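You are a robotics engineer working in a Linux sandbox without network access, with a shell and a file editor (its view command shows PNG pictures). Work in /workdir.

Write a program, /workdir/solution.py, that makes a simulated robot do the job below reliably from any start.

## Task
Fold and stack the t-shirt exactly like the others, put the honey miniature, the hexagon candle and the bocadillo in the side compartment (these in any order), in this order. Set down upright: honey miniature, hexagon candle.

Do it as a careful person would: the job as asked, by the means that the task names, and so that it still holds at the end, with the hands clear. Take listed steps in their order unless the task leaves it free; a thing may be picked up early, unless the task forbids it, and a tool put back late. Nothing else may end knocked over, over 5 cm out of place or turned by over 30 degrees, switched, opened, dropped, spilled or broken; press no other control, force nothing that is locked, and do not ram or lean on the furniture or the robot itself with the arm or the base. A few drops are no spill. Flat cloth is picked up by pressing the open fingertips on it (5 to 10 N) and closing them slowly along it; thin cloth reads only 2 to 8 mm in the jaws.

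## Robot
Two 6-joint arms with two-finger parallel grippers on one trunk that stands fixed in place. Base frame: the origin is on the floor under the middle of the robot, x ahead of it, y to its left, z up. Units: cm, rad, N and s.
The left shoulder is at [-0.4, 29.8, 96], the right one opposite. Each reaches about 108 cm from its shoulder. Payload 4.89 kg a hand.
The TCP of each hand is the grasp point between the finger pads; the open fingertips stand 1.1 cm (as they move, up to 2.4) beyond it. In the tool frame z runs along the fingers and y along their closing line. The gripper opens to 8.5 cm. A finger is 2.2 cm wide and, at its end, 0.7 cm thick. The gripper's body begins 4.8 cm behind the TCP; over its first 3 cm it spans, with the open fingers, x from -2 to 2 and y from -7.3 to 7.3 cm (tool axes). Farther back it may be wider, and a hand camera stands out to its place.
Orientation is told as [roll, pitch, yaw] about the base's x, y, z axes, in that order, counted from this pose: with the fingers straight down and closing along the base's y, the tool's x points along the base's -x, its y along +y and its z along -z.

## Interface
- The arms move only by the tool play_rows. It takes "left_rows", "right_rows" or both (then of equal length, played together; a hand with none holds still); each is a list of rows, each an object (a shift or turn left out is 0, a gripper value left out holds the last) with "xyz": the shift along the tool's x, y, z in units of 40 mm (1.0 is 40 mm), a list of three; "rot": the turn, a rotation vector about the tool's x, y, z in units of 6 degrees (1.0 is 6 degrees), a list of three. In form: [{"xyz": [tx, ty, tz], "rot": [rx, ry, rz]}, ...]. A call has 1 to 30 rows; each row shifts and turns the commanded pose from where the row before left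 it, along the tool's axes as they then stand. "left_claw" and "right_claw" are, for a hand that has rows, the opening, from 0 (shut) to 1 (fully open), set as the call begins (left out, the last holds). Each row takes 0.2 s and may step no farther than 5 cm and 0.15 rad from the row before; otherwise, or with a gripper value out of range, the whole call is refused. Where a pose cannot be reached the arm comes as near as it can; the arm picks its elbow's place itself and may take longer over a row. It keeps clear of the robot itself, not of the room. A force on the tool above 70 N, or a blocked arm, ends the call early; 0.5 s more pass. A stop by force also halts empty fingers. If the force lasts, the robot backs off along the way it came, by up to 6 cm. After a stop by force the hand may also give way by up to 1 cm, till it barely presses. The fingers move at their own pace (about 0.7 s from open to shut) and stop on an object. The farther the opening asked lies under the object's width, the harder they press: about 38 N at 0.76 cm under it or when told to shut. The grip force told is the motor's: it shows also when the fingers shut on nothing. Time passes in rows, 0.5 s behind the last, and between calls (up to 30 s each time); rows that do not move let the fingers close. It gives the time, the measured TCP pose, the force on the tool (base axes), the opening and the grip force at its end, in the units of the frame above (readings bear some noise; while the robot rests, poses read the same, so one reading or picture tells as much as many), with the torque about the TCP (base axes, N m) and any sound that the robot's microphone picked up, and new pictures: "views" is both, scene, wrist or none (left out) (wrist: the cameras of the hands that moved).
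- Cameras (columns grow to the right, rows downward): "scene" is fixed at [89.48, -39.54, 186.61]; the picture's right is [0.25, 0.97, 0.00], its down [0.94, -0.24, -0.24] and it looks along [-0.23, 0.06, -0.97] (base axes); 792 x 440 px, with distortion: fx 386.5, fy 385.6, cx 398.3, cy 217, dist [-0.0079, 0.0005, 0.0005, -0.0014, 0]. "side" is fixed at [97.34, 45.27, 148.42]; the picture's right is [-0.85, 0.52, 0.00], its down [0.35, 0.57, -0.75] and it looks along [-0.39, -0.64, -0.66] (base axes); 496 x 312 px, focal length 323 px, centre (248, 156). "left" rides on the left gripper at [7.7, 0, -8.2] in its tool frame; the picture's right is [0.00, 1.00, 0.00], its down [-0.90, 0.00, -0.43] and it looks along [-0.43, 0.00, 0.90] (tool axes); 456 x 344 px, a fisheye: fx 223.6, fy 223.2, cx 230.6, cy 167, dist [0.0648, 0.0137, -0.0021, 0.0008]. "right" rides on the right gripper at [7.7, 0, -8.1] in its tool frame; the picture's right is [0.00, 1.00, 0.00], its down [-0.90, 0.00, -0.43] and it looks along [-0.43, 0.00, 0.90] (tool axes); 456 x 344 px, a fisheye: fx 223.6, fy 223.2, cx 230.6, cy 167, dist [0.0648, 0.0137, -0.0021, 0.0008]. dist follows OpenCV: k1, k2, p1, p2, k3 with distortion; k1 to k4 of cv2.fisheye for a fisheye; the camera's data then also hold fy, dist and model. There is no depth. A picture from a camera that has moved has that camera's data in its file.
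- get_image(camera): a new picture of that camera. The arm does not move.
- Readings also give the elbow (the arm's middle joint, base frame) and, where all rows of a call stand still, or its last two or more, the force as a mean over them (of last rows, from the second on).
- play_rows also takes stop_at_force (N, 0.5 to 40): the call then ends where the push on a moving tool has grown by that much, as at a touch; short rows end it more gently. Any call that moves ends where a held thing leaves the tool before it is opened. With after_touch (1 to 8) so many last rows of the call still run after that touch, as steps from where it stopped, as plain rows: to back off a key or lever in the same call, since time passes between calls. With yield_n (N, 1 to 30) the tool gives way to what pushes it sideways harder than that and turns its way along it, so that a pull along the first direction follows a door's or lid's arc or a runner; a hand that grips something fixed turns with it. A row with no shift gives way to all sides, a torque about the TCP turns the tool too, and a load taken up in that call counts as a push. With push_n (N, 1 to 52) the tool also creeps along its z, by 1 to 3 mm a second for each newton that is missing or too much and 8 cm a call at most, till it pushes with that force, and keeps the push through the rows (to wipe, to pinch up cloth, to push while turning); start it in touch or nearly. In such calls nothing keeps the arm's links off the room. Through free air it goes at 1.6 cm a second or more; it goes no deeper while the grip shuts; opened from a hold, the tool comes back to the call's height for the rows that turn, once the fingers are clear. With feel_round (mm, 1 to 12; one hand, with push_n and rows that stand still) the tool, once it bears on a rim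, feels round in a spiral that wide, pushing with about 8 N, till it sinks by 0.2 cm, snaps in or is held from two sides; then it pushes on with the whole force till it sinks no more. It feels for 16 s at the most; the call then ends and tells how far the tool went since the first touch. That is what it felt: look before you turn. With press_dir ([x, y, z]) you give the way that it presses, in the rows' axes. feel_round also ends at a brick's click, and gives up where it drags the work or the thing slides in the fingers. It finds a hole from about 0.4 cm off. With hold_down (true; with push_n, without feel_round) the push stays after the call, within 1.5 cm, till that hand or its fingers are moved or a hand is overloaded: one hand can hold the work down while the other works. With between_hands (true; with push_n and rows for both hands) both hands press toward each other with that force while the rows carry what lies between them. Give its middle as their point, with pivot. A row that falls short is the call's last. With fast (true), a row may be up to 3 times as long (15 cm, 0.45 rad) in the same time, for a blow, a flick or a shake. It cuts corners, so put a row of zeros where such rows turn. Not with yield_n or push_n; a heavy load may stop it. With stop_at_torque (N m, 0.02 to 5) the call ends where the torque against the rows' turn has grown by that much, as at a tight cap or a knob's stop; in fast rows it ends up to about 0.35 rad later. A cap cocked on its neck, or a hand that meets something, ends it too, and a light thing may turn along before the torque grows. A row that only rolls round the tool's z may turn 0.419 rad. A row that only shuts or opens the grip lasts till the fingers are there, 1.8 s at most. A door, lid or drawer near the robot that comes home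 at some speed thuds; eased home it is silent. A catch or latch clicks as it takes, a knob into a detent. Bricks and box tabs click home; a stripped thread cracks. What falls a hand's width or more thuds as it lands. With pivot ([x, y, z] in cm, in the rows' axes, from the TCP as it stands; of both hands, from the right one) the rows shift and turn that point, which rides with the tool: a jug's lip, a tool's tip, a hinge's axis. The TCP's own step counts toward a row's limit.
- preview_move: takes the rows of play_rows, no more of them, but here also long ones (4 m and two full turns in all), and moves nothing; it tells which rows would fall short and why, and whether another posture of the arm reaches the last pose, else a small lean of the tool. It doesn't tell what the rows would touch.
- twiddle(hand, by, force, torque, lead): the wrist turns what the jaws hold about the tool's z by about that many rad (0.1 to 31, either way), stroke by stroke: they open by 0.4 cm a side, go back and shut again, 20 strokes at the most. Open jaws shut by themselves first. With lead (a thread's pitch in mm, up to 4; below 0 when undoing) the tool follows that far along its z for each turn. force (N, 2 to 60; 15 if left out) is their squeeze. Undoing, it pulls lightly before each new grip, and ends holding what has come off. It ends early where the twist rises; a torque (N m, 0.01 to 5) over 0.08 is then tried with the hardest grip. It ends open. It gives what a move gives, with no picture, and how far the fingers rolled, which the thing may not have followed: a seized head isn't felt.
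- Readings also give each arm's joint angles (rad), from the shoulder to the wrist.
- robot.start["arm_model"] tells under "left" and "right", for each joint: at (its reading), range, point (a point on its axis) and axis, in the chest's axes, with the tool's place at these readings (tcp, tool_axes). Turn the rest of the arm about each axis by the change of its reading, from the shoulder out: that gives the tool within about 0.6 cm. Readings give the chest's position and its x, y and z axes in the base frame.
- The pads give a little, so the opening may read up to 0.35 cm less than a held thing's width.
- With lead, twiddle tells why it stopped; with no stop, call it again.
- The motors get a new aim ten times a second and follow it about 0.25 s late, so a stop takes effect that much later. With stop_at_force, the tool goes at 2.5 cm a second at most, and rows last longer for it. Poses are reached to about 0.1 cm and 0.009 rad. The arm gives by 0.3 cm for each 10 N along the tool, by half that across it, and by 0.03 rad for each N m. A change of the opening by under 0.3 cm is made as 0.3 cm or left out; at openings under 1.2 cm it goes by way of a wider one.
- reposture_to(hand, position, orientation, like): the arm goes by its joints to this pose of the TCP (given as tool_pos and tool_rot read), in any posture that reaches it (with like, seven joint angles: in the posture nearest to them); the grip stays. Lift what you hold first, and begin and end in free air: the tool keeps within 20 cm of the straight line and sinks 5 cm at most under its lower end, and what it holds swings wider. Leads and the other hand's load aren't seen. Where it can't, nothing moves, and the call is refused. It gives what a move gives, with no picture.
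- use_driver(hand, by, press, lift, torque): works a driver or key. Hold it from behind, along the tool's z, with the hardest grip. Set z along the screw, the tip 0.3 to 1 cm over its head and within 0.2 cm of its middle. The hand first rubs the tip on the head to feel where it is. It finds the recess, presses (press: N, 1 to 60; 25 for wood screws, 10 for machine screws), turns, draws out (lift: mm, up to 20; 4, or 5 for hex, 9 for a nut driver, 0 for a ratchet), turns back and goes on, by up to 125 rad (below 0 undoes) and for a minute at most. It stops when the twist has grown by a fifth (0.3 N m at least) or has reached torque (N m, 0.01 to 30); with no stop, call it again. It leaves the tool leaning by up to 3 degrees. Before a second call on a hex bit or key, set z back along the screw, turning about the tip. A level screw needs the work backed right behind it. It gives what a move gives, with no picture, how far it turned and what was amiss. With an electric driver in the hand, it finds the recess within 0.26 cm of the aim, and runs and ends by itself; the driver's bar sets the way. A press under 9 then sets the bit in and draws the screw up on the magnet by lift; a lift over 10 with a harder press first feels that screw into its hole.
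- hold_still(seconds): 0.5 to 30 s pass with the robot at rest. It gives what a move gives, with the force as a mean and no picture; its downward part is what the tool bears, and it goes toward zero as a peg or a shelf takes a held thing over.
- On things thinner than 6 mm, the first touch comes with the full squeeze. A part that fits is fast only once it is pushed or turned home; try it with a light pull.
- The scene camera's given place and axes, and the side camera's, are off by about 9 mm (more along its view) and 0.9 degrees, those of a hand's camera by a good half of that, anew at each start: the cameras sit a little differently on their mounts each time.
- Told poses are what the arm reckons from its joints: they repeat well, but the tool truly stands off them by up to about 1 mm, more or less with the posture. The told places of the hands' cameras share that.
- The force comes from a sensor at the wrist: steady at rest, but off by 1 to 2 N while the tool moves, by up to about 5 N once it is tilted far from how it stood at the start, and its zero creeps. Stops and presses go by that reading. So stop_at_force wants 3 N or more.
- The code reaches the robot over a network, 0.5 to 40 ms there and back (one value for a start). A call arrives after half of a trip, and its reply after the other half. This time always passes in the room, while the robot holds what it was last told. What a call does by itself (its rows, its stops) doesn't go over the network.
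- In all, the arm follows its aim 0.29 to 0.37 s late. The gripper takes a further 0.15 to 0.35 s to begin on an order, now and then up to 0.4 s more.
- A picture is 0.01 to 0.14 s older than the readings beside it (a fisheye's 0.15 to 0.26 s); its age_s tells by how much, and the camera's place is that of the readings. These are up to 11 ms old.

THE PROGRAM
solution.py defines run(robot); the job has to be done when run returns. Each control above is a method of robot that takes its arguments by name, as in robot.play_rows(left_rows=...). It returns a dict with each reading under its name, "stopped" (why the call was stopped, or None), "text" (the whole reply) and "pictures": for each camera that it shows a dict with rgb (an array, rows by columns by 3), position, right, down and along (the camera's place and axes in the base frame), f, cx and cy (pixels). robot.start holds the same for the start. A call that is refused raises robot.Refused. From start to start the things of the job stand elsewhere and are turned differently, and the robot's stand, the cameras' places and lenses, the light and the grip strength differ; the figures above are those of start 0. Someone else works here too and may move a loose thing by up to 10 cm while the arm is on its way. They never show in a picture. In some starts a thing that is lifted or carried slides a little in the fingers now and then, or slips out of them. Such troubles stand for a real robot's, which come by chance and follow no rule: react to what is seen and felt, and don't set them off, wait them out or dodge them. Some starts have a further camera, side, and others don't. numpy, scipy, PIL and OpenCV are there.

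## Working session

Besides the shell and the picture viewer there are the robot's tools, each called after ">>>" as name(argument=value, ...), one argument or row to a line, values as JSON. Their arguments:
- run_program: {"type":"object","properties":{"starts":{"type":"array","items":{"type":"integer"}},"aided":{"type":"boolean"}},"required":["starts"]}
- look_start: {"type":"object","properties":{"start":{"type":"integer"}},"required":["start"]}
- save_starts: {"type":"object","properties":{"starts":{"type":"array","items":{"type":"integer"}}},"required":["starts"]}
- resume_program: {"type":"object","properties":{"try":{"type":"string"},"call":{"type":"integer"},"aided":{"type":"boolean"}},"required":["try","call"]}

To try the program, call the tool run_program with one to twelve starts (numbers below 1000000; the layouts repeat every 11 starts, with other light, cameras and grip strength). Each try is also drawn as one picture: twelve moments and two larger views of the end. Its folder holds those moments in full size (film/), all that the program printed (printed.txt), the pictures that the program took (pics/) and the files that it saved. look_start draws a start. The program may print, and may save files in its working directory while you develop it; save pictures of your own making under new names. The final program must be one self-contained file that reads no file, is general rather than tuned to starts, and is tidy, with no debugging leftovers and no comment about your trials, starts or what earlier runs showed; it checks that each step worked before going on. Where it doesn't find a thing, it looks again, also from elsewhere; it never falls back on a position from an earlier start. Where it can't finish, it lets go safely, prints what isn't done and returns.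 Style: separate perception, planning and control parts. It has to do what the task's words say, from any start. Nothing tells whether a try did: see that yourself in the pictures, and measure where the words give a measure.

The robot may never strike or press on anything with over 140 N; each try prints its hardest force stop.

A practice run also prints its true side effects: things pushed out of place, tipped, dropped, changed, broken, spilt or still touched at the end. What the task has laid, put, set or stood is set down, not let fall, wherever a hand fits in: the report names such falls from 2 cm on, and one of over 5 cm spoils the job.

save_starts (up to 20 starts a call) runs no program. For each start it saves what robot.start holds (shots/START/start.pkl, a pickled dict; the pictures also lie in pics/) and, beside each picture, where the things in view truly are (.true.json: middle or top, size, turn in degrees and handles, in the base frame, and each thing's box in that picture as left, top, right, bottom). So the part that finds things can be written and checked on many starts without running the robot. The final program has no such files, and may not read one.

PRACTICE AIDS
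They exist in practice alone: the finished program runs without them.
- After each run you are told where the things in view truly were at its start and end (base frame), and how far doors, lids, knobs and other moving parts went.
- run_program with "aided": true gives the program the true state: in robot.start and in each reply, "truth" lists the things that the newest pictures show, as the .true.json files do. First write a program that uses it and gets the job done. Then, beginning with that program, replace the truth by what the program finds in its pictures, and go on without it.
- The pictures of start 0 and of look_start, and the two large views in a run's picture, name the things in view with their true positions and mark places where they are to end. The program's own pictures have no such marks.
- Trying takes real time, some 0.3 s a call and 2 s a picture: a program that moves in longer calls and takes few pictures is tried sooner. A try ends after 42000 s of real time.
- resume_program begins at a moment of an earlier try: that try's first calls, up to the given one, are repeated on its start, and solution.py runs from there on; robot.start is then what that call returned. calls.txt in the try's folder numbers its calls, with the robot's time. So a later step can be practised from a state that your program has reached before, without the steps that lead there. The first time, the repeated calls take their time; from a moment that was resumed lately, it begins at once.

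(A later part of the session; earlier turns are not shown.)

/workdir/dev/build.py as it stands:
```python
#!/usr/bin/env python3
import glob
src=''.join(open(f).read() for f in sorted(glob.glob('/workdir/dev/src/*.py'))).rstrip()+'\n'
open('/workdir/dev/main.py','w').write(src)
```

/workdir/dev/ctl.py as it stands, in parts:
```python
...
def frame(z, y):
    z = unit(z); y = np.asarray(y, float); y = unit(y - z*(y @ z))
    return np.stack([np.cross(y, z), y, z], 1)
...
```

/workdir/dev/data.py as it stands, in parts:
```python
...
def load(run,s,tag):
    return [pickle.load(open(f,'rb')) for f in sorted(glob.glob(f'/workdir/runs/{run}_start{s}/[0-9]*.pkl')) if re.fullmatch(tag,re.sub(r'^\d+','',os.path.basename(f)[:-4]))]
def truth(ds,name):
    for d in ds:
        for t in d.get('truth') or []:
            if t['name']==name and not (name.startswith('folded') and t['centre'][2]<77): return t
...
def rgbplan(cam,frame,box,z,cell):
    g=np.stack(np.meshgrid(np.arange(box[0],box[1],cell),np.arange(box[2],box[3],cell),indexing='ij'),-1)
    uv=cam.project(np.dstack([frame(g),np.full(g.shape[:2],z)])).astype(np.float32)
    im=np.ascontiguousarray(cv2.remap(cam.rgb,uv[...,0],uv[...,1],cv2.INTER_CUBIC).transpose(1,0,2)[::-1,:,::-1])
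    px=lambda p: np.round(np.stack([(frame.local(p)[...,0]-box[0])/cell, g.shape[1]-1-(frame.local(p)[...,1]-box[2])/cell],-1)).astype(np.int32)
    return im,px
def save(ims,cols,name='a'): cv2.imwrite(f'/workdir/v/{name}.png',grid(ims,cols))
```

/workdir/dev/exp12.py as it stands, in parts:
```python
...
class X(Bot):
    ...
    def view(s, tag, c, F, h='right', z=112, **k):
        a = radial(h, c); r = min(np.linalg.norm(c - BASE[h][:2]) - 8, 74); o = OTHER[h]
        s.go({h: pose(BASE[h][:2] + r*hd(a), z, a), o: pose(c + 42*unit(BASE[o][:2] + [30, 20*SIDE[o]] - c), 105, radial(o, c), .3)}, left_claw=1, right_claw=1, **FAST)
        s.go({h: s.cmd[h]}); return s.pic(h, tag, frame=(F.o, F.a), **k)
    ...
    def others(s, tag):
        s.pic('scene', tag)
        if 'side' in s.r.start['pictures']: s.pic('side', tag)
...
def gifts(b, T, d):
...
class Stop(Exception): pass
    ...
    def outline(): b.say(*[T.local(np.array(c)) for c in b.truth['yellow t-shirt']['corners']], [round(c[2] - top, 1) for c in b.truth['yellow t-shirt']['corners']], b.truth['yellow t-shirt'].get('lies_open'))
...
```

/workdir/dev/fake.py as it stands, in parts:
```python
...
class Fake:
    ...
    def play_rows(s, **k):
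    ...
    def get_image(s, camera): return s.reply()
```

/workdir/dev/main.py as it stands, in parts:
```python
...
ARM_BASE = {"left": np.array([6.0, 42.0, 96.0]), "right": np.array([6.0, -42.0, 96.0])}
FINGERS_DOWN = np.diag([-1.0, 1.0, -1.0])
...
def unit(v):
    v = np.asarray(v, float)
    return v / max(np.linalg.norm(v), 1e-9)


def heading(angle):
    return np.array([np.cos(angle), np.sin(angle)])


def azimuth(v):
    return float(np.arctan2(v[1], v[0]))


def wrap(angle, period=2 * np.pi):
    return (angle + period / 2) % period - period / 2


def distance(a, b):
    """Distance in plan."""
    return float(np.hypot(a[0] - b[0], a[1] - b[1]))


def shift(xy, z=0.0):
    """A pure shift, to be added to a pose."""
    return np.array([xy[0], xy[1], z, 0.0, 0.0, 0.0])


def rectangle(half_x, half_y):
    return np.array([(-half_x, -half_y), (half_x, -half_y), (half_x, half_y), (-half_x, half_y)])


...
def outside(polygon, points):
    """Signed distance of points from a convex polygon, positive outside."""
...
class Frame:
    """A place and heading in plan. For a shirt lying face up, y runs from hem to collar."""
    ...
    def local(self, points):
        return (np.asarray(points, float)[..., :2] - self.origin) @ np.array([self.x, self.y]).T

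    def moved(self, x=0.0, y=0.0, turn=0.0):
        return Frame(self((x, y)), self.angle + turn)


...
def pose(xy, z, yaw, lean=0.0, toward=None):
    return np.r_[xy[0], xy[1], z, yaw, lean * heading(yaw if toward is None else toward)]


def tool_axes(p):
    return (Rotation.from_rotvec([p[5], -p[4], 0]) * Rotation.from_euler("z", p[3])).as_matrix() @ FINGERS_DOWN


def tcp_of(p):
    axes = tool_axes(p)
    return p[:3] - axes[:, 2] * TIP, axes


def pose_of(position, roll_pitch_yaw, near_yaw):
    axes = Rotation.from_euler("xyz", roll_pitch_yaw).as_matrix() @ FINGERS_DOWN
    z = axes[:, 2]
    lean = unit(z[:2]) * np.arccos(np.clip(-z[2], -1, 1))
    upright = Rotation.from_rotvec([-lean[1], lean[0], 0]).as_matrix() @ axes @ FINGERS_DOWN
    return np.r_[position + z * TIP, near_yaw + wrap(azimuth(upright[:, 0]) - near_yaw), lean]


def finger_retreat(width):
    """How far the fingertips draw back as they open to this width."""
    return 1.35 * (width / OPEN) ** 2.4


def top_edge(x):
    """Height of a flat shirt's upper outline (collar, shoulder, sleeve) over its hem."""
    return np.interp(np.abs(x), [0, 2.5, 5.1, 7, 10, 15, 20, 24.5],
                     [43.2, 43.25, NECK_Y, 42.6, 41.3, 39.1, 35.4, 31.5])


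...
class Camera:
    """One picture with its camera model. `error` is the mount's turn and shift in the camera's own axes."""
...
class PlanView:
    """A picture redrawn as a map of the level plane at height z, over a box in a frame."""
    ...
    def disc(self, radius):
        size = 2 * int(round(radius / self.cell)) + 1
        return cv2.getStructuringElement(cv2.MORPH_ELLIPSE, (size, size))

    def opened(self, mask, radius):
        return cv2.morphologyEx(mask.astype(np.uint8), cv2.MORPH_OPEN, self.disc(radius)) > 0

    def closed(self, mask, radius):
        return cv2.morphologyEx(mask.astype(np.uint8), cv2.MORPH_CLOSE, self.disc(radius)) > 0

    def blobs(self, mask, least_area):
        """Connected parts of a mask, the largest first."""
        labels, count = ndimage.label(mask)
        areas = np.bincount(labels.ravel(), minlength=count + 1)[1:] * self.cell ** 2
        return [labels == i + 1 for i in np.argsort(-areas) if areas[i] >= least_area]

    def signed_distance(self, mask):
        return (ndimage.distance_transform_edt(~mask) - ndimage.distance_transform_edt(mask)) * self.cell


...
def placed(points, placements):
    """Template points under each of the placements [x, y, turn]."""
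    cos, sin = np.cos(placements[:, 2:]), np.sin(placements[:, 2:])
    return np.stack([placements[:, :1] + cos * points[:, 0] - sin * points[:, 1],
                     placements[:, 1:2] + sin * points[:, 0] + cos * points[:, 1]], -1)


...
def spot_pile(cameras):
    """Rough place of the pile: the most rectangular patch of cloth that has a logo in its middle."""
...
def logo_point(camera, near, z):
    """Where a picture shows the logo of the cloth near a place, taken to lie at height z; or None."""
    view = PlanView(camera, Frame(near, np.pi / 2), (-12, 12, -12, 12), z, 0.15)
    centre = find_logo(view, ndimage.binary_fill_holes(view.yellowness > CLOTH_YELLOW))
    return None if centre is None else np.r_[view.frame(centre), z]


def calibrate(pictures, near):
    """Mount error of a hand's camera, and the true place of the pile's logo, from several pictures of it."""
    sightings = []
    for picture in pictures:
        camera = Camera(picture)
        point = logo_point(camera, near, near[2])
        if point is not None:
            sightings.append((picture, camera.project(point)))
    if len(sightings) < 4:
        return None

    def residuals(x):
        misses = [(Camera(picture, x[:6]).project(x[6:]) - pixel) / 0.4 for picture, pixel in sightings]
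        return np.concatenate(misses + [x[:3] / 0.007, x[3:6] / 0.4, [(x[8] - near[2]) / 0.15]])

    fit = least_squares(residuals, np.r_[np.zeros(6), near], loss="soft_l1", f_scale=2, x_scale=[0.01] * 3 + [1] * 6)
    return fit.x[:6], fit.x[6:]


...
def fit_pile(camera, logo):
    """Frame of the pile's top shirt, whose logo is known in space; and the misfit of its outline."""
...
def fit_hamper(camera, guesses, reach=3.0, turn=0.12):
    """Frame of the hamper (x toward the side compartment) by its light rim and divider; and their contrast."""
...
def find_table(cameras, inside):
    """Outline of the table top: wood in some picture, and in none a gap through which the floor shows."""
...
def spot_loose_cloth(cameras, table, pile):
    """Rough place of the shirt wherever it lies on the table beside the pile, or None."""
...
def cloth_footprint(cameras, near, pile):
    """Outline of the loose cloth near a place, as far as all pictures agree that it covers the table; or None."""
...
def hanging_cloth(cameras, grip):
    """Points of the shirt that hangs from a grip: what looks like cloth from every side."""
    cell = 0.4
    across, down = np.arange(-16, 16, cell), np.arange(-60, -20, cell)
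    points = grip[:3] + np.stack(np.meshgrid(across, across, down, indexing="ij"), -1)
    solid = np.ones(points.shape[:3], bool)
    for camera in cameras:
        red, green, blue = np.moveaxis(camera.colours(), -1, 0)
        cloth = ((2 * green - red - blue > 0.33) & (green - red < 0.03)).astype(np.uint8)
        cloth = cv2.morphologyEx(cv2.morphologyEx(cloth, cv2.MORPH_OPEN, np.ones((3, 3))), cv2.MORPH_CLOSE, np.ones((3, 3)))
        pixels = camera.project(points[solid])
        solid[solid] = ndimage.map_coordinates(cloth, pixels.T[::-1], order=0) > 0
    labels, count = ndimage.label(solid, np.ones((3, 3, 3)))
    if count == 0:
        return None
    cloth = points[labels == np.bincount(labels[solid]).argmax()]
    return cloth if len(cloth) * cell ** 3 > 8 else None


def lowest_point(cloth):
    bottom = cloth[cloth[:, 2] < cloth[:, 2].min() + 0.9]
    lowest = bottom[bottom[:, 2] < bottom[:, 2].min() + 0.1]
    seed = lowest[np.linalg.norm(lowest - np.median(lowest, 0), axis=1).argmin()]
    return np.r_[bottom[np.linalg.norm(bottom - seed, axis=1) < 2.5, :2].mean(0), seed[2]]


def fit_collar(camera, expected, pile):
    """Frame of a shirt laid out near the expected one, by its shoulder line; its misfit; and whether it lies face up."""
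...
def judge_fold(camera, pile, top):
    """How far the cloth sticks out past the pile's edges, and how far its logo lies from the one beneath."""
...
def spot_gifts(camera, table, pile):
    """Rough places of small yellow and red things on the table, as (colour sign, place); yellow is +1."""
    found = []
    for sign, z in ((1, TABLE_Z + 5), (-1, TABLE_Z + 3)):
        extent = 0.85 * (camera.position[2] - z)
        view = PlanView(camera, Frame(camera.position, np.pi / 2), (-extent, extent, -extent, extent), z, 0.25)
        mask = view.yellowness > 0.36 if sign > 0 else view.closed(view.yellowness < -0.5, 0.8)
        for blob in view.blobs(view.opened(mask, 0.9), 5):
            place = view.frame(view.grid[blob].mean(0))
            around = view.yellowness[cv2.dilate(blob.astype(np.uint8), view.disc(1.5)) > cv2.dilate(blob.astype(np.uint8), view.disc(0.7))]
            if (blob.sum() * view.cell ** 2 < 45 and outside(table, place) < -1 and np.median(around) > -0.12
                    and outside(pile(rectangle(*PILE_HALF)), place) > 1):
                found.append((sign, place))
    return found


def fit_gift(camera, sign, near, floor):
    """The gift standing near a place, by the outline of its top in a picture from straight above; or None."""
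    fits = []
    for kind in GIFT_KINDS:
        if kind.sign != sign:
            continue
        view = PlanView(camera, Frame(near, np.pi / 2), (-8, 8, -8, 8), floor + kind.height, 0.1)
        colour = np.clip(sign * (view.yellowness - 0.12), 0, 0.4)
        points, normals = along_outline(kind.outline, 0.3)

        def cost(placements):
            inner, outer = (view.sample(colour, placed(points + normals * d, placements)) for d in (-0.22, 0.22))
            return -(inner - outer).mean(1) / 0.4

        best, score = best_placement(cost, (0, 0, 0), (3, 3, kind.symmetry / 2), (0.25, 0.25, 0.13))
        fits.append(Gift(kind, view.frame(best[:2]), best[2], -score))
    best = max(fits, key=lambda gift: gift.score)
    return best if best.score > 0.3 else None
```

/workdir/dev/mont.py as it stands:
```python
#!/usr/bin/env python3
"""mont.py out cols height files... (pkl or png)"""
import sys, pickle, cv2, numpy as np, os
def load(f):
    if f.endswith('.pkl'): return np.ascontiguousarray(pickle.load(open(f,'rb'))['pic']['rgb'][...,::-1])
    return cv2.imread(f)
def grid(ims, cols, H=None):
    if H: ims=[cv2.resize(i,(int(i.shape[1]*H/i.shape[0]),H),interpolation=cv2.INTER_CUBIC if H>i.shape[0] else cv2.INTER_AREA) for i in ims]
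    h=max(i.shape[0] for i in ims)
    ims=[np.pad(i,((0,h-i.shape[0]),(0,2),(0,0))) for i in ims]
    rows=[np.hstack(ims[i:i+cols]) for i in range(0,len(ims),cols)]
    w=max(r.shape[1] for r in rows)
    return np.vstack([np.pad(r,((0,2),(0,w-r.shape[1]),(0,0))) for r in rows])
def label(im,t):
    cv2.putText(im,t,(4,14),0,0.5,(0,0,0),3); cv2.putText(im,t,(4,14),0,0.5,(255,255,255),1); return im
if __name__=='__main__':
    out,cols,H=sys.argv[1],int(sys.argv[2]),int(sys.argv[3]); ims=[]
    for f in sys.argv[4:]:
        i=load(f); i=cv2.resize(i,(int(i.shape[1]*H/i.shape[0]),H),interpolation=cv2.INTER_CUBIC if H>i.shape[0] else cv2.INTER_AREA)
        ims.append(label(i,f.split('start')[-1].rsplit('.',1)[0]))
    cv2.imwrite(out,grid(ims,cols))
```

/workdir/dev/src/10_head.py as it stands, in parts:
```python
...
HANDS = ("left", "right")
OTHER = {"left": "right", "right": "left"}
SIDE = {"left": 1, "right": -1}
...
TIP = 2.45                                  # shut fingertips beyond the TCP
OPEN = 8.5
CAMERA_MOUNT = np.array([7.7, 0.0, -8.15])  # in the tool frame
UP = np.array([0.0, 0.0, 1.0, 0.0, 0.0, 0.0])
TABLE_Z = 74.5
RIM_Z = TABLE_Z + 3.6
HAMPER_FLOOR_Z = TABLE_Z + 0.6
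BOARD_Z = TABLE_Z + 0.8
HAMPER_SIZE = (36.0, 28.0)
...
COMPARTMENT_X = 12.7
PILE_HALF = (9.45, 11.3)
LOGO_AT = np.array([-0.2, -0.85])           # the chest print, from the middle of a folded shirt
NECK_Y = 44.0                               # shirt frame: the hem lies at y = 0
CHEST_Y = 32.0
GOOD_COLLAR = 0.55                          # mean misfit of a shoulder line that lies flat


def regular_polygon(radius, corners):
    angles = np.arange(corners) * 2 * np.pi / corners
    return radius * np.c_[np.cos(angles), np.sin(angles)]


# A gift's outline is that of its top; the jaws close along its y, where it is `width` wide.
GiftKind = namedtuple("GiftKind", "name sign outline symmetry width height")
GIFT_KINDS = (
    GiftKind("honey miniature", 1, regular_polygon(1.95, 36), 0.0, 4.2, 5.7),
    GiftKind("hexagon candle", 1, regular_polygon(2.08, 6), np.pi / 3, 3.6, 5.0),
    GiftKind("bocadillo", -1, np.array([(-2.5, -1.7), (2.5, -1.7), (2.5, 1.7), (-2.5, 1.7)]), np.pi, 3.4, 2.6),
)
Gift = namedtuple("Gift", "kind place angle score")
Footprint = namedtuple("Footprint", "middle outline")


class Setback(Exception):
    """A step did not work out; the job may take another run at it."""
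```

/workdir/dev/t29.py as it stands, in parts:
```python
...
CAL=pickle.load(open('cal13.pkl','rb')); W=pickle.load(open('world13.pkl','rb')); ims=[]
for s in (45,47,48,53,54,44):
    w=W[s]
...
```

View /workdir/v/a.png

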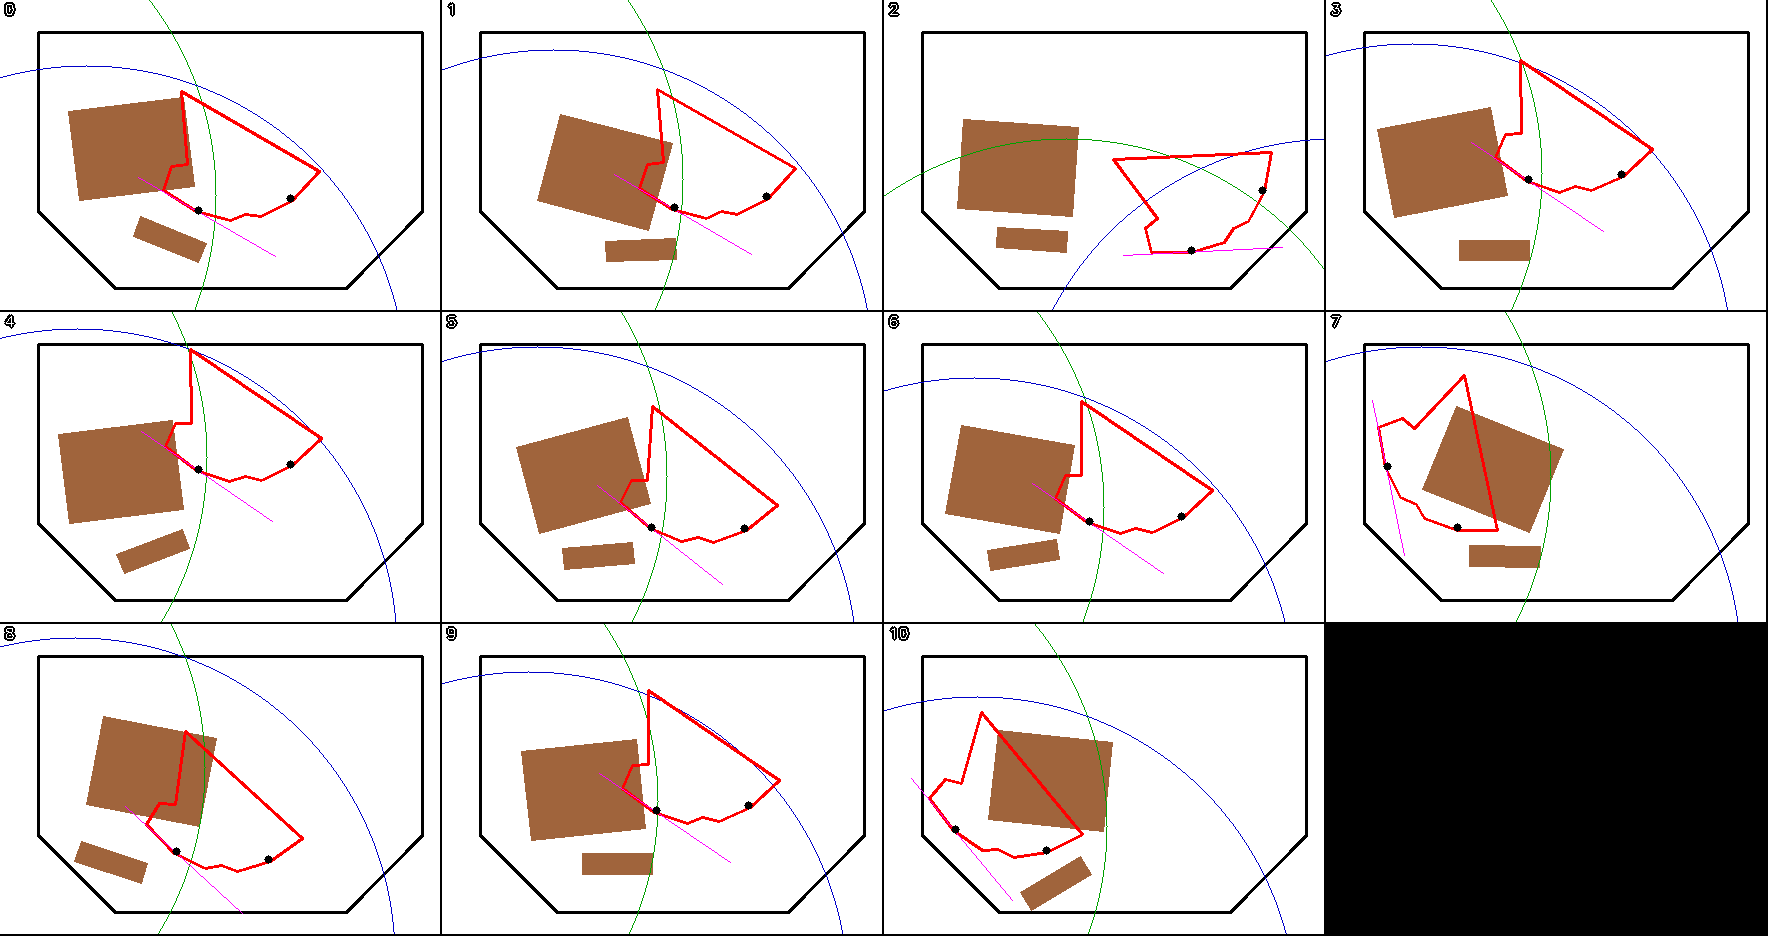

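```bash
cd /workdir/runs; ls 012_start22; tail -5 012_start22/printed.txt; grep -il "someone\|moved by" */*.txt | head; cd ../dev; cat > t30.py <<'E'
from data import *
import glob
for d in sorted(glob.glob('/workdir/runs/01[0-3]_start*')):
    run,s=d.split('/')[-1].split('_start'); ds=load(run,s,'.*'); out=''
    for n in ('honey miniature','hexagon candle','bocadillo','gift hamper','gift board'):
        P=[(i,np.array(t['centre'])) for i,x in enumerate(ds) for t in x.get('truth') or [] if t['name']==n]
        for (i,a),(j,b) in zip(P,P[1:]):
            if 1.5<np.linalg.norm(a-b)<12: out+=f' {n[:9]}@{i}-{j}/{len(ds)}:{np.round(b-a,1)}'
    if out: print(run,s,out)
E
python t30.py; grep -h "slip\|left the tool" ../runs/01[0-3]*/log.txt | cut -c1-160 | head -30; grep -c "grip" ../runs/012*/log.txt
```

```text
00start_scene.pkl
01start_side.pkl
02pile_right.pkl
03heap_right.pkl
04hang_left.pkl
05hang_left.pkl
06jaws_left.pkl
07hang_left.pkl
08hang_left.pkl
09jaws_left.pkl
10hang_left.pkl
11hang_left.pkl
12jaws_left.pkl
calls.txt
film
film.png
log.txt
pics
printed.txt
solution.py
012 29  bocadillo@30-31/33:[ 0.3  6.1 -0.3]
   !! stopped in row 4 (left hand): the held thing left the tool; the commanded pose is now the measured one
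#52 [79.5s r2072] line A L[67.8 -1.2] z85.95 F[ 0.6 -0.1  0.3] w0.0 R[ 59.7 -13.3] z86.17 F[-0.1  0.2  0.4] w0.31 stopped in row 4 (left hand): the held thing l
   !! stopped in row 4 (left hand): the held thing left the tool; the commanded pose is now the measured one
#37 [53.5s r1323] over pile L[82.8  0. ] z81.32 F[-0.4 -0.4  1.6] w0.0 R[ 83.5 -26. ] z81.50 F[ 1.2 -0.2  0.2] w0.15 stopped in row 4 (left hand): the held thin
   !! stopped in row 1 (left hand): the held thing left the tool; the commanded pose is now the measured one
   !! stopped in row 1 (right hand): the held thing left the tool; the commanded pose is now the measured one
   !! stopped in row 12 (left hand): the held thing left the tool; the commanded pose is now the measured one
#27 [39.7s r1353] level L[ 62.  -13.9] z111.86 F[ 1.5 -0.2  0.8] w0.0 R[ 75.8 -55.5] z114.13 F[-1.4  0.3  0.9] w0.29 stopped in row 12 (left hand): the held thi
   !! stopped in row 6 (right hand): the held thing left the tool; the commanded pose is now the measured one
#108 [154.5s r2779]   slip R[ 49.  -26.6] z79.19 F[0.4 0.5 1. ] w2.81 stopped in row 6 (right hand): the held thing left the tool; the commanded pose is now the
   !! stopped in row 12 (left hand): the held thing left the tool; the commanded pose is now the measured one
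#62 [81.0s r2156] half laid L[61.7 -2.1] z81.01 F[0.2 1.1 0.5] w0.0 R[ 85.9 -20.7] z81.17 F[ 0.5 -2.5  2.6] w0.2 stopped in row 12 (left hand): the held thing l
../runs/012_start22/log.txt:0
../runs/012_start23/log.txt:0
../runs/012_start25/log.txt:3
../runs/012_start26/log.txt:3
../runs/012_start27/log.txt:3
../runs/012_start28/log.txt:3
../runs/012_start29/log.txt:4
../runs/012_start30/log.txt:3
../runs/012_start31/log.txt:3
../runs/012_start32/log.txt:3
../runs/012_start33/log.txt:3
../runs/012_start38/log.txt:0
```

```bash
cd /workdir/dev; python - <<'E'
import re
def sub(f,a,b):
    s=open('src/'+f).read(); assert s.count(a)==1,(f,a,s.count(a)); open('src/'+f,'w').write(s.replace(a,b))
sub('20_geometry.py','''    return (Rotation.from_rotvec([p[5], -p[4], 0]) * Rotation.from_euler("z", p[3])).as_matrix() @ FINGERS_DOWN
''','''    lean, yaw = (cv2.Rodrigues(np.array(v, float))[0] for v in ([p[5], -p[4], 0], [0, 0, p[3]]))
    return lean @ yaw @ FINGERS_DOWN
''')
sub('40_layout.py','''def calibrate(pictures, near):
    """Mount error of a hand's camera, and the true place of the pile's logo, from several pictures of it."""''','''def calibrate(pictures, near, spread):
    """Mount error of a hand's camera, and the place of the pile's logo (known within `spread`), from pictures of it."""''')
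sub('40_layout.py','''[x[:3] / 0.007, x[3:6] / 0.4, [(x[8] - near[2]) / 0.15]])''','''[x[:3] / 0.007, x[3:6] / 0.4, (x[6:] - near) / spread])''')
sub('50_shirt_eyes.py','''        cloth = ((2 * green - red - blue > 0.33) & (green - red < 0.03)).astype(np.uint8)
        cloth = cv2.morphologyEx(cv2.morphologyEx(cloth, cv2.MORPH_OPEN, np.ones((3, 3))), cv2.MORPH_CLOSE, np.ones((3, 3)))
''','''        glaring = camera.rgb[..., :2].min(-1) > 225
        cloth = ndimage.binary_closing(ndimage.binary_opening(
            (2 * green - red - blue > 0.25) & (green - red < 0.03) | glaring, np.ones((3, 3))), np.ones((3, 3)))
''')
sub('50_shirt_eyes.py','''ndimage.map_coordinates(cloth, pixels.T[::-1], order=0) > 0''','''ndimage.map_coordinates(cloth.astype(np.uint8), pixels.T[::-1], order=0) > 0''')
sub('55_gift_eyes.py','''        mask = view.yellowness > 0.36 if sign > 0 else view.closed(view.yellowness < -0.5, 0.8)
        for blob in view.blobs(view.opened(mask, 0.9), 5):
            place = view.frame(view.grid[blob].mean(0))
            around = view.yellowness[cv2.dilate(blob.astype(np.uint8), view.disc(1.5)) > cv2.dilate(blob.astype(np.uint8), view.disc(0.7))]
''','''        mask = view.yellowness > 0.33 if sign > 0 else view.closed(view.yellowness < -0.15, 0.5)
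        for blob in view.blobs(view.opened(ndimage.binary_fill_holes(mask), 0.9), 5):
            place = view.frame(view.grid[blob].mean(0))
            around = view.yellowness[np.abs(view.signed_distance(blob) - 1.1) < 0.4]
''')
E
python build.py; cat > t31.py <<'E'
from main import *; from data import *; import time, main
CAL=pickle.load(open('cal13.pkl','rb')); W=pickle.load(open('world13.pkl','rb')); ims=[]
for s in S13:
    w=W[s]; T=Frame(*w['pile']); G=w['gifts']; out=f'{s}'; err=CAL[s]
    for d in load('013',s,'(board|pile|gift).*'):
        g=spot_gifts(Camera(d['pic'],err),w['table'],T); e=[np.linalg.norm(G-p,axis=1).min() for _,p in g]; out+=f' {sum(x<3 for x in e)}+{sum(x>=3 for x in e)}'
    ds=load('013',s,'(heap|tip).*'); t=truth(ds,'yellow t-shirt'); k=np.array(t['own_corners']); cams=[Camera(d['pic'],err if s!=145 else None) for d in ds]
    fp=cloth_footprint(cams,np.array(t['centre'][:2]),T); a=fp.outline[np.linalg.norm(fp.outline-fp.middle,axis=1).argmax()]
    d=heading(azimuth(fp.middle-a)-.4); tip=fp.outline[(fp.outline@d).argmax()]; Fr=Frame(k[3],azimuth(d))
    print(out,'| near',a-k[2,:2],'far',Fr.local(tip),'r %.0f'%distance(k[3],ARM_BASE['right']), 'dev %.2f'%wrap(azimuth(d)-azimuth(k[3,:2]-ARM_BASE['right'][:2])))
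    im,px=rgbplan(cams[1],Frame(fp.middle,azimuth(d)),(-22,22,-24,22),74.9,.15)
    for p in px(fp.outline): im[np.clip(p[1],0,im.shape[0]-1),np.clip(p[0],0,im.shape[1]-1)]=(255,0,0)
    cv2.circle(im,tuple(px(k[3])),3,(0,0,255),-1); cv2.circle(im,tuple(px(tip)),3,(0,255,0),1); ims.append(label(im,str(s)))
save(ims,6)
E
python t31.py
```

```text
44 3+0 3+1 3+0 3+0 3+0 3+0 | near [-2.1  0.2] far [-1.15  1.07] r 93 dev -0.35
45 3+0 2+0 3+0 2+0 3+0 3+0 | near [-1.85  0.  ] far [-0.78  1.34] r 103 dev -0.22
134 1+0 3+0 3+0 3+0 3+0 3+0 | near [-0.5  2. ] far [-2.51  0.33] r 79 dev -1.64
47 3+0 3+1 3+0 3+0 3+1 3+1 | near [-1.75  0.3 ] far [-0.7   1.17] r 91 dev -0.31
48 3+0 2+0 2+0 2+0 2+0 3+0 | near [-1.8   0.35] far [-1.16  1.44] r 103 dev -0.25
49 3+0 2+0 3+0 2+0 2+0 3+0 | near [-1.95  0.05] far [-0.88  1.54] r 99 dev -0.34
50 3+0 3+0 3+0 2+0 2+0 3+0 | near [-1.9   0.55] far [-1.04  1.23] r 99 dev -0.57
51 3+0 3+0 3+0 3+0 2+0 2+0 | near [-1.9   0.15] far [-0.72  1.39] r 102 dev -0.20
52 0+0 3+0 3+0 3+0 3+0 3+0 | near [-1.8 -0.7] far [-0.68  1.4 ] r 101 dev 0.22
53 3+1 2+0 3+2 2+0 3+0 3+0 | near [-1.85  0.4 ] far [-0.77  0.99] r 92 dev -0.40
54 1+0 3+0 2+0 3+0 2+0 2+0 | near [-1.65  1.15] far [-1.17  1.34] r 103 dev -0.55
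145 2+0 3+0 3+0 3+0 3+0 3+0 | near [-1.5   1.25] far [-1.05  0.9 ] r 79 dev -1.66
```

View /workdir/v/a.png

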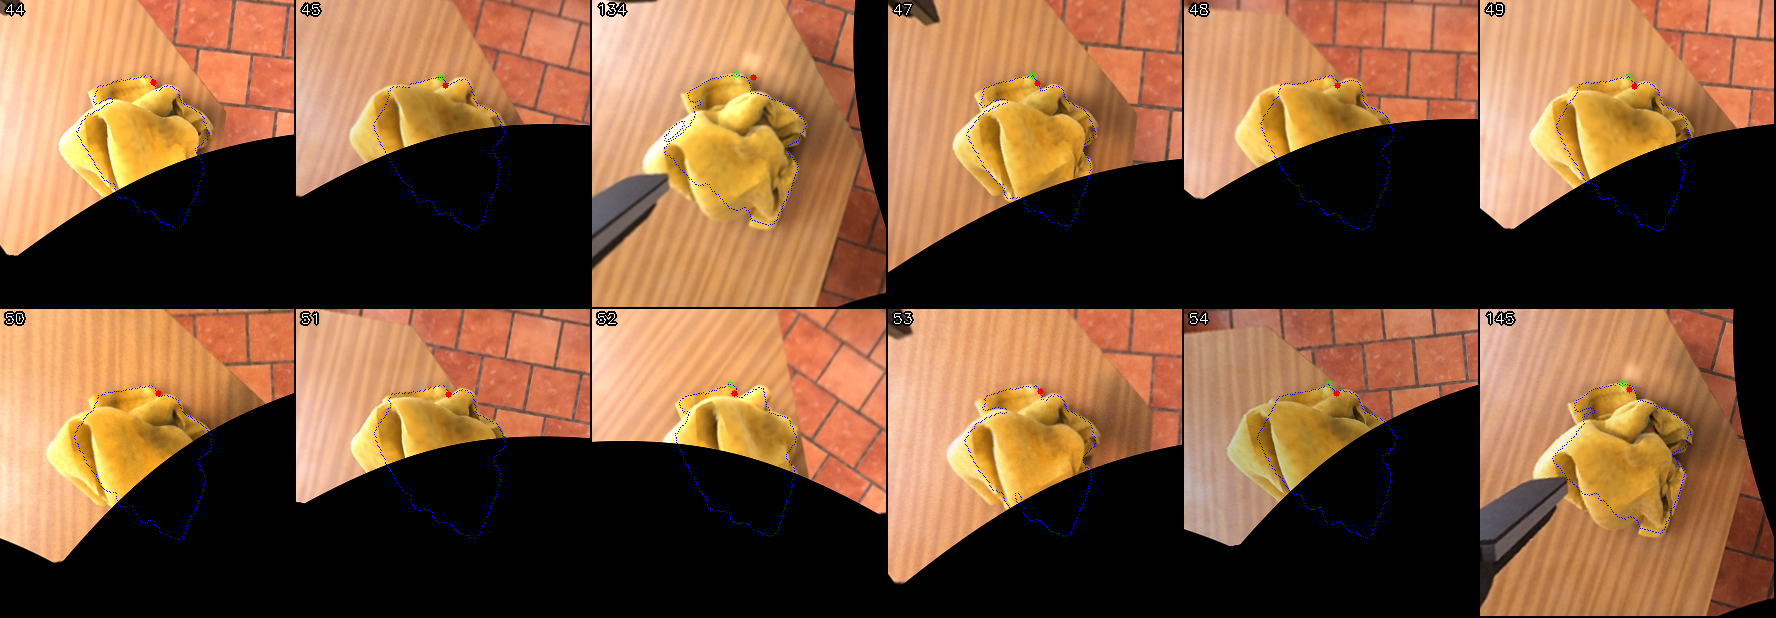

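```bash
cd /workdir/dev; sed -i 's/for s in (45,47,48,53,54,44)/for s in (45,47,48,53,49,44)/' t29.py; python t29.py
```

```text
(no output)
```

View /workdir/v/a.png

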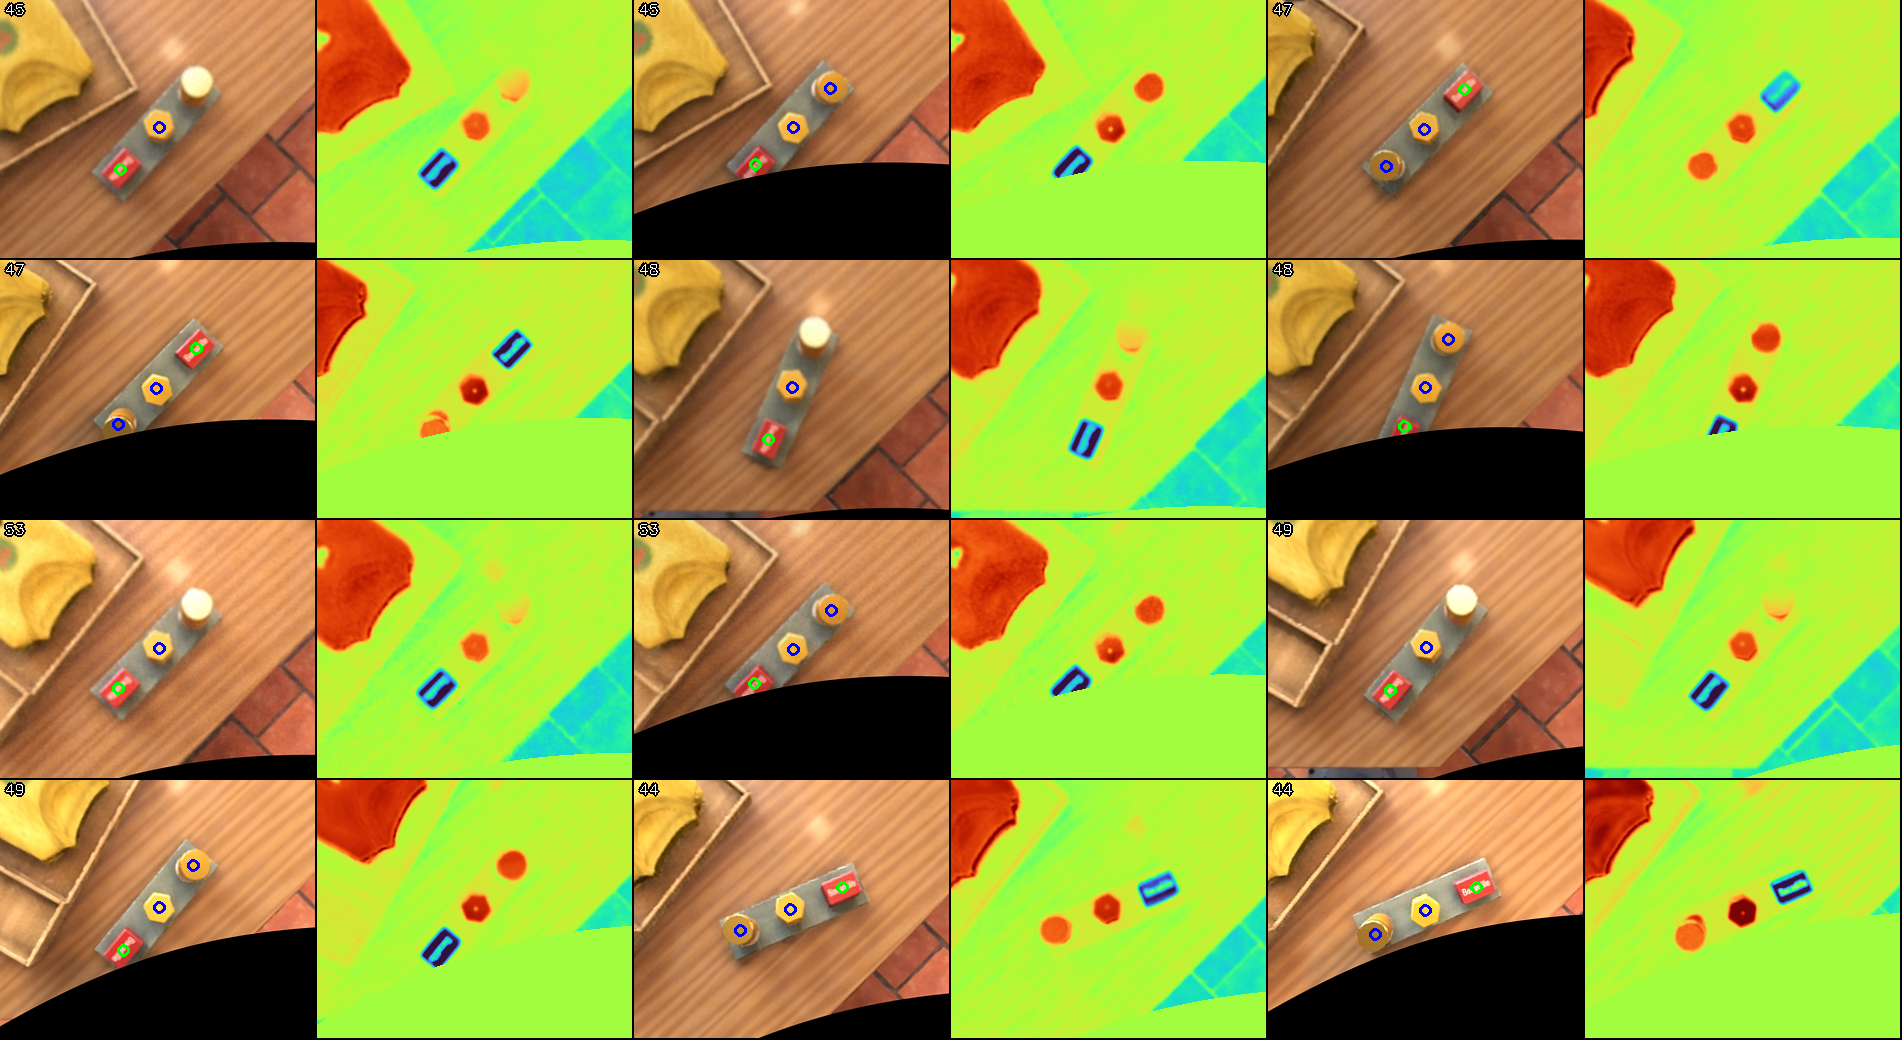

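```bash
cd /workdir/dev; python - <<'E'
def sub(f,a,b):
    s=open('src/'+f).read(); assert s.count(a)==1,(f,a,s.count(a)); open('src/'+f,'w').write(s.replace(a,b))
s=open('src/55_gift_eyes.py').read()
new='''def gift_sightings(camera, sign):
    """Places of small yellow (sign +1) or red (-1) patches that stand out against wood or slate."""
    z = TABLE_Z + 4 + sign
    extent = 0.85 * (camera.position[2] - z)
    view = PlanView(camera, Frame(camera.position, np.pi / 2), (-extent, extent, -extent, extent), z, 0.25)
    mask = view.yellowness > 0.33 if sign > 0 else view.closed(view.yellowness < -0.15, 0.5)
    return [view.frame(view.grid[blob].mean(0))
            for blob in view.blobs(view.opened(ndimage.binary_fill_holes(mask), 0.9), 5)
            if blob.sum() * view.cell ** 2 < 45
            and np.median(view.yellowness[np.abs(view.signed_distance(blob) - 1.1) < 0.4]) > -0.12]


def spot_gifts(cameras, table, pile):
    """Rough places of the gifts. Each must show in two pictures, since the lamp's glare hides some and feigns others."""
    spots = []
    for sign in (1, -1):
        groups = []
        for place in (place for camera in cameras for place in gift_sightings(camera, sign)):
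            if outside(table, place) < -1 and outside(pile(rectangle(*PILE_HALF)), place) > 2.5:
                group = next((group for group in groups if distance(np.mean(group, 0), place) < 2.8), None)
                groups.append([place]) if group is None else group.append(place)
        spots += [Spot(sign, np.mean(group, 0)) for group in sorted(groups, key=len, reverse=True) if len(group) > 1]
    return spots


'''
s=new+s[s.index('def fit_gift'):]
s=s.replace("                groups.append([place]) if group is None else group.append(place)\n","                if group is None:\n                    groups.append([place])\n                else:\n                    group.append(place)\n")
s=s.replace("Gift(kind, view.frame(best[:2]), best[2], -score))","Gift(kind, view.frame(best[:2]), best[2], kind.favour - score))")
open('src/55_gift_eyes.py','w').write(s)
sub('10_head.py','''# A gift's outline is that of its top; the jaws close along its y, where it is `width` wide.
GiftKind = namedtuple("GiftKind", "name sign outline symmetry width height")''','''# A gift's outline is that of its top; the jaws close along its y, where it is `width` wide.
# Its sign tells yellow (+1) from red (-1); its favour makes up for corners that blur in a picture.
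GiftKind = namedtuple("GiftKind", "name sign outline symmetry width height favour")''')
sub('10_head.py','0.0, 4.2, 5.7),','0.0, 4.2, 5.7, 0.0),')
sub('10_head.py','np.pi / 3, 3.6, 5.0),','np.pi / 3, 3.6, 5.0, 0.08),')
sub('10_head.py','np.pi, 3.4, 2.6),','np.pi, 3.4, 2.6, 0.0),')
sub('10_head.py','''Footprint = namedtuple("Footprint", "middle outline")
''','''Spot = namedtuple("Spot", "sign place")
Footprint = namedtuple("Footprint", "middle outline")
Grip = namedtuple("Grip", "place inward on_sleeve")     # where to take up the loose shirt

# Longest shift and turn in a row, and over how many rows corners are rounded off.
Pace = namedtuple("Pace", "step turn smooth")
BRISK = Pace(11, 0.35, 2)
PLAIN = Pace(4.8, 0.14, 1)
SWAYLESS = Pace(7, 0.25, 5.5)
LOWERING = Pace(3.3, 0.14, 1.7)
LAYING = Pace(2.6, 0.2, 1.5)
CARRYING = Pace(4, 0.3, 2)
SLIDING = Pace(1.6, 0.04, 4)
FEELING = Pace(0.3, 0.14, 1)
''')
sub('10_head.py','''GOOD_COLLAR = 0.55                          # mean misfit of a shoulder line that lies flat
''','''GOOD_COLLAR = 0.55                          # mean misfit of a shoulder line that lies flat
SHOULDER_X = 14.5
DIAGONAL = {"right": np.array([-22.6, 34.1]), "left": np.array([15.4, 3.1])}    # a sleeve's tip and the far hem corner
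HANG_SKEW = 0.588                           # how far askew the shirt hangs from its diagonal
LAY_RUN = 29.0                              # how far the hands travel as they lay it out
FIRM_CLOTH = 0.13                           # jaw openings: a firm pinch of cloth, and more than cloth can be
THICKEST_CLOTH = 0.88
''')
sub('20_geometry.py','''def finger_retreat(width):''','''def hamper_outline(hamper):
    return hamper(rectangle(*np.array(HAMPER_SIZE) / 2))


def finger_retreat(width):''')
E
cat > src/60_planning.py <<'E'
# ======================================================================================
# Planning
# ======================================================================================

def radial(hand, xy):
    """Heading from an arm's base to a place."""
    return azimuth(np.asarray(xy)[:2] - ARM_BASE[hand][:2])


def radius(hand, points):
    return np.linalg.norm(np.asarray(points)[..., :2] - ARM_BASE[hand][:2], axis=-1)


def natural_yaw(hand, xy, yaw, period=2 * np.pi):
    """Of the yaws that serve equally well, the one that twists the wrist least."""
    return radial(hand, xy) + wrap(yaw - radial(hand, xy), period)


def arm_state(hand, p):
    """The reach that an arm has to spare at a pose, and its wrist's roll."""
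    position, axes = tcp_of(p)
    wrist = position - 24.2 * axes[:, 2] - ARM_BASE[hand]
    plane = azimuth(wrist) + SIDE[hand] * np.arcsin(13.3 / max(np.hypot(*wrist[:2]), 14))
    normal = np.r_[heading(plane + np.pi / 2), 0]
    out = unit(np.cross(axes[:, 2], normal))
    spare = 81.6 - np.linalg.norm(wrist - 10 * out + SIDE[hand] * 13.3 * normal)
    return spare, np.arctan2(axes[:, 1] @ out, -axes[:, 0] @ out)


def within_reach(hand, p):
    """The same place of the fingertips, with as much more outward lean as reaching it takes."""
    if arm_state(hand, p)[0] >= 0.7:
        return p
    outward = np.r_[0, 0, 0, 0, heading(radial(hand, p))]
    low, high = 0.0, max(0.0, 1.15 + (p[2] - 96) / 100 - p[4:] @ outward[4:])
    for _ in range(9):
        middle = (low + high) / 2
        low, high = (low, middle) if arm_state(hand, p + outward * middle)[0] >= 0.7 else (middle, high)
    return p + outward * high


def pinch_pose(hand, xy, z, yaw, width, lean=0.0, play=1.3):
    """Both open fingertips on a surface at height z, as near to the wished yaw and lean as the arm can."""
    options = [(turn, tilt) for turn in np.arange(-play, play + 0.01, 0.1) for tilt in np.arange(-0.6, 0.61, 0.1)]
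    for turn, tilt in sorted(options, key=lambda o: o[0] ** 2 + 2 * (o[1] - lean) ** 2):
        lift = 1.1 * abs(np.sin(tilt)) - finger_retreat(width) * np.cos(tilt)
        p = pose(xy, z + lift, natural_yaw(hand, xy, yaw + turn), tilt)
        spare, roll = arm_state(hand, p)
        if spare > 1 and abs(roll) < 2.8 and arm_state(hand, p + 4 * UP)[0] > 1:
            return p
    return None


def camera_pose(hand, xy, z, turn=0.0, back=0.0, side=0.0, lean=0.0):
    """Fingertips at height z with the camera `back` short of straight above a place; from afar it leans to see it."""
    yaw = radial(hand, xy) + turn
    tips = Frame(xy, yaw)((side, CAMERA_MOUNT[0] - back))
    outward, excess = heading(radial(hand, tips)), radius(hand, tips) - np.clip(radius(hand, tips), 36, 98)
    p = pose(tips - excess * outward, z, yaw, lean)
    p[4:] += outward * np.arctan2(max(excess, 0), z - TABLE_Z + 6)
    return p


def hang_pose(hand):
    xy = (68, SIDE[hand] * 20)
    return pose(xy, 155, -SIDE[hand] * 0.3, 1.25, radial(hand, xy))


def trajectory(aims, ways, pace):
    """For each hand that the ways name, its poses row by row. The hands pass each way together."""
    hands = [hand for hand in HANDS if any(hand in way for way in ways)]
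    poses, times, last = {hand: [aims[hand]] for hand in hands}, [0.0], dict(aims)
    for way in ways:
        change = {hand: way.get(hand, last[hand]) - last[hand] for hand in hands}
        parts = 1 + int(max(np.linalg.norm(c * [1, 1, 1, 10, 10, 10]) for c in change.values()) / 3)
        for share in np.arange(1, parts + 1) / parts:
            rows = 1e-6
            for hand in hands:
                poses[hand].append(within_reach(hand, last[hand] + change[hand] * share))
                step = poses[hand][-1] - poses[hand][-2]
                turn = abs(step[3]) + np.linalg.norm(step[4:])
                rows = max(rows, (np.linalg.norm(step[:3]) + TIP * np.linalg.norm(step[4:])) / pace.step, turn / pace.turn)
            times.append(times[-1] + rows)
        last.update(way)
    ticks = np.linspace(0, times[-1], int(np.ceil(times[-1])) + 1)
    window = np.ones(int(np.ceil(pace.smooth)))
    window[[0, -1]] -= (len(window) - pace.smooth) / 2

    def rounded(values):
        padded = np.pad(np.interp(ticks, times, values), len(window) - 1, "edge")
        return np.convolve(padded, window / window.sum(), "valid")[1:]

    return {hand: np.apply_along_axis(rounded, 0, np.array(poses[hand])) for hand in hands}


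def rows_along(start, poses):
    """The rows of play_rows that lead from a pose through others."""
    rows, (position, axes) = [], tcp_of(start)
    for next_position, next_axes in map(tcp_of, poses):
        rows.append({"xyz": (axes.T @ (next_position - position) / 4).tolist(),
                     "rot": (Rotation.from_matrix(axes.T @ next_axes).as_rotvec() / np.radians(6)).tolist()})
        position, axes = next_position, next_axes
    return rows


def crowding(*margins):
    """A cost that grows steeply as any margin runs out; margins are summed over their last axis."""
    return sum(np.exp(-np.clip(margin, -30, 30) / 1.5).sum(-1) for margin in margins)


def placements(xs, ys, headings):
    return np.stack(np.meshgrid(xs, ys, np.radians(headings) - np.pi / 2), -1).reshape(-1, 3)


def seen_from(trials, points):
    """Points of the room in the axes of each of the placements."""
    offsets = np.asarray(points)[None] - trials[:, None, :2]
    cos, sin = np.cos(trials[:, 2:]), np.sin(trials[:, 2:])
    return np.stack([cos * offsets[..., 0] + sin * offsets[..., 1], cos * offsets[..., 1] - sin * offsets[..., 0]], -1)


class LaySites:
    """Places to lay the shirt out: its shoulders on bare table and within reach, its sweep clear of the gifts."""

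    COLLAR = np.array([0.0, 41.0])
    SHOULDERS = np.array([(-SHOULDER_X, 39.5), (SHOULDER_X, 39.5)]) - COLLAR
    NECK = np.array([(-7, 42), (0, 43), (7, 42)]) - COLLAR
    BODY = np.array([(15, 2), (24, 32), (-24, 32), (0, 14), (-15, 25)]) - COLLAR
    SWEEP = np.array([(15, 2), (26, 33), (17.4, 42.7), (7.4, 47.2), (-3, 46.8), (-15, 40), (-25, 32)]) - COLLAR

    def __init__(self, table, gifts):
        trials = placements(np.arange(25, 105.0), np.arange(-80, 60.0), np.arange(172, 261, 4))
        cost = 0.3 * (trials[:, 2] - np.radians(135)) ** 2
        for hand, shoulder, farthest in (("right", self.SHOULDERS[0], 104), ("left", self.SHOULDERS[1], 108)):
            hold = DIAGONAL[hand] - self.COLLAR
            begin = hold + (LAY_RUN + 1) * heading(np.pi / 2 - HANG_SKEW)
            radii = radius(hand, placed(np.array([shoulder, hold, begin]), trials))
            cost += crowding((100, farthest, 110) - radii, radii[:, 2:] - 30)
        trials, cost = trials[cost < 10], cost[cost < 10]
        for points, margin in ((self.SHOULDERS, 3), (self.NECK, 0), (self.BODY, -5)):
            cost += crowding(-outside(table, placed(points, trials)) - margin)
        if len(gifts):
            cost += crowding(outside(self.SWEEP, seen_from(trials, gifts)) - 4.2)
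        best = np.argsort(cost)[:20000]
        self.trials, self.cost = trials[best], cost[best]
        self.bare = placed(np.vstack([self.SHOULDERS, self.NECK]), self.trials)

    def beside(self, hamper):
        """The shirt's frame at the best site beside the hamper, and that site's cost."""
        cost = self.cost + crowding(outside(hamper_outline(hamper), self.bare) - (3.5, 3.5, 0, 0, 0))
        x, y, turn = self.trials[cost.argmin()]
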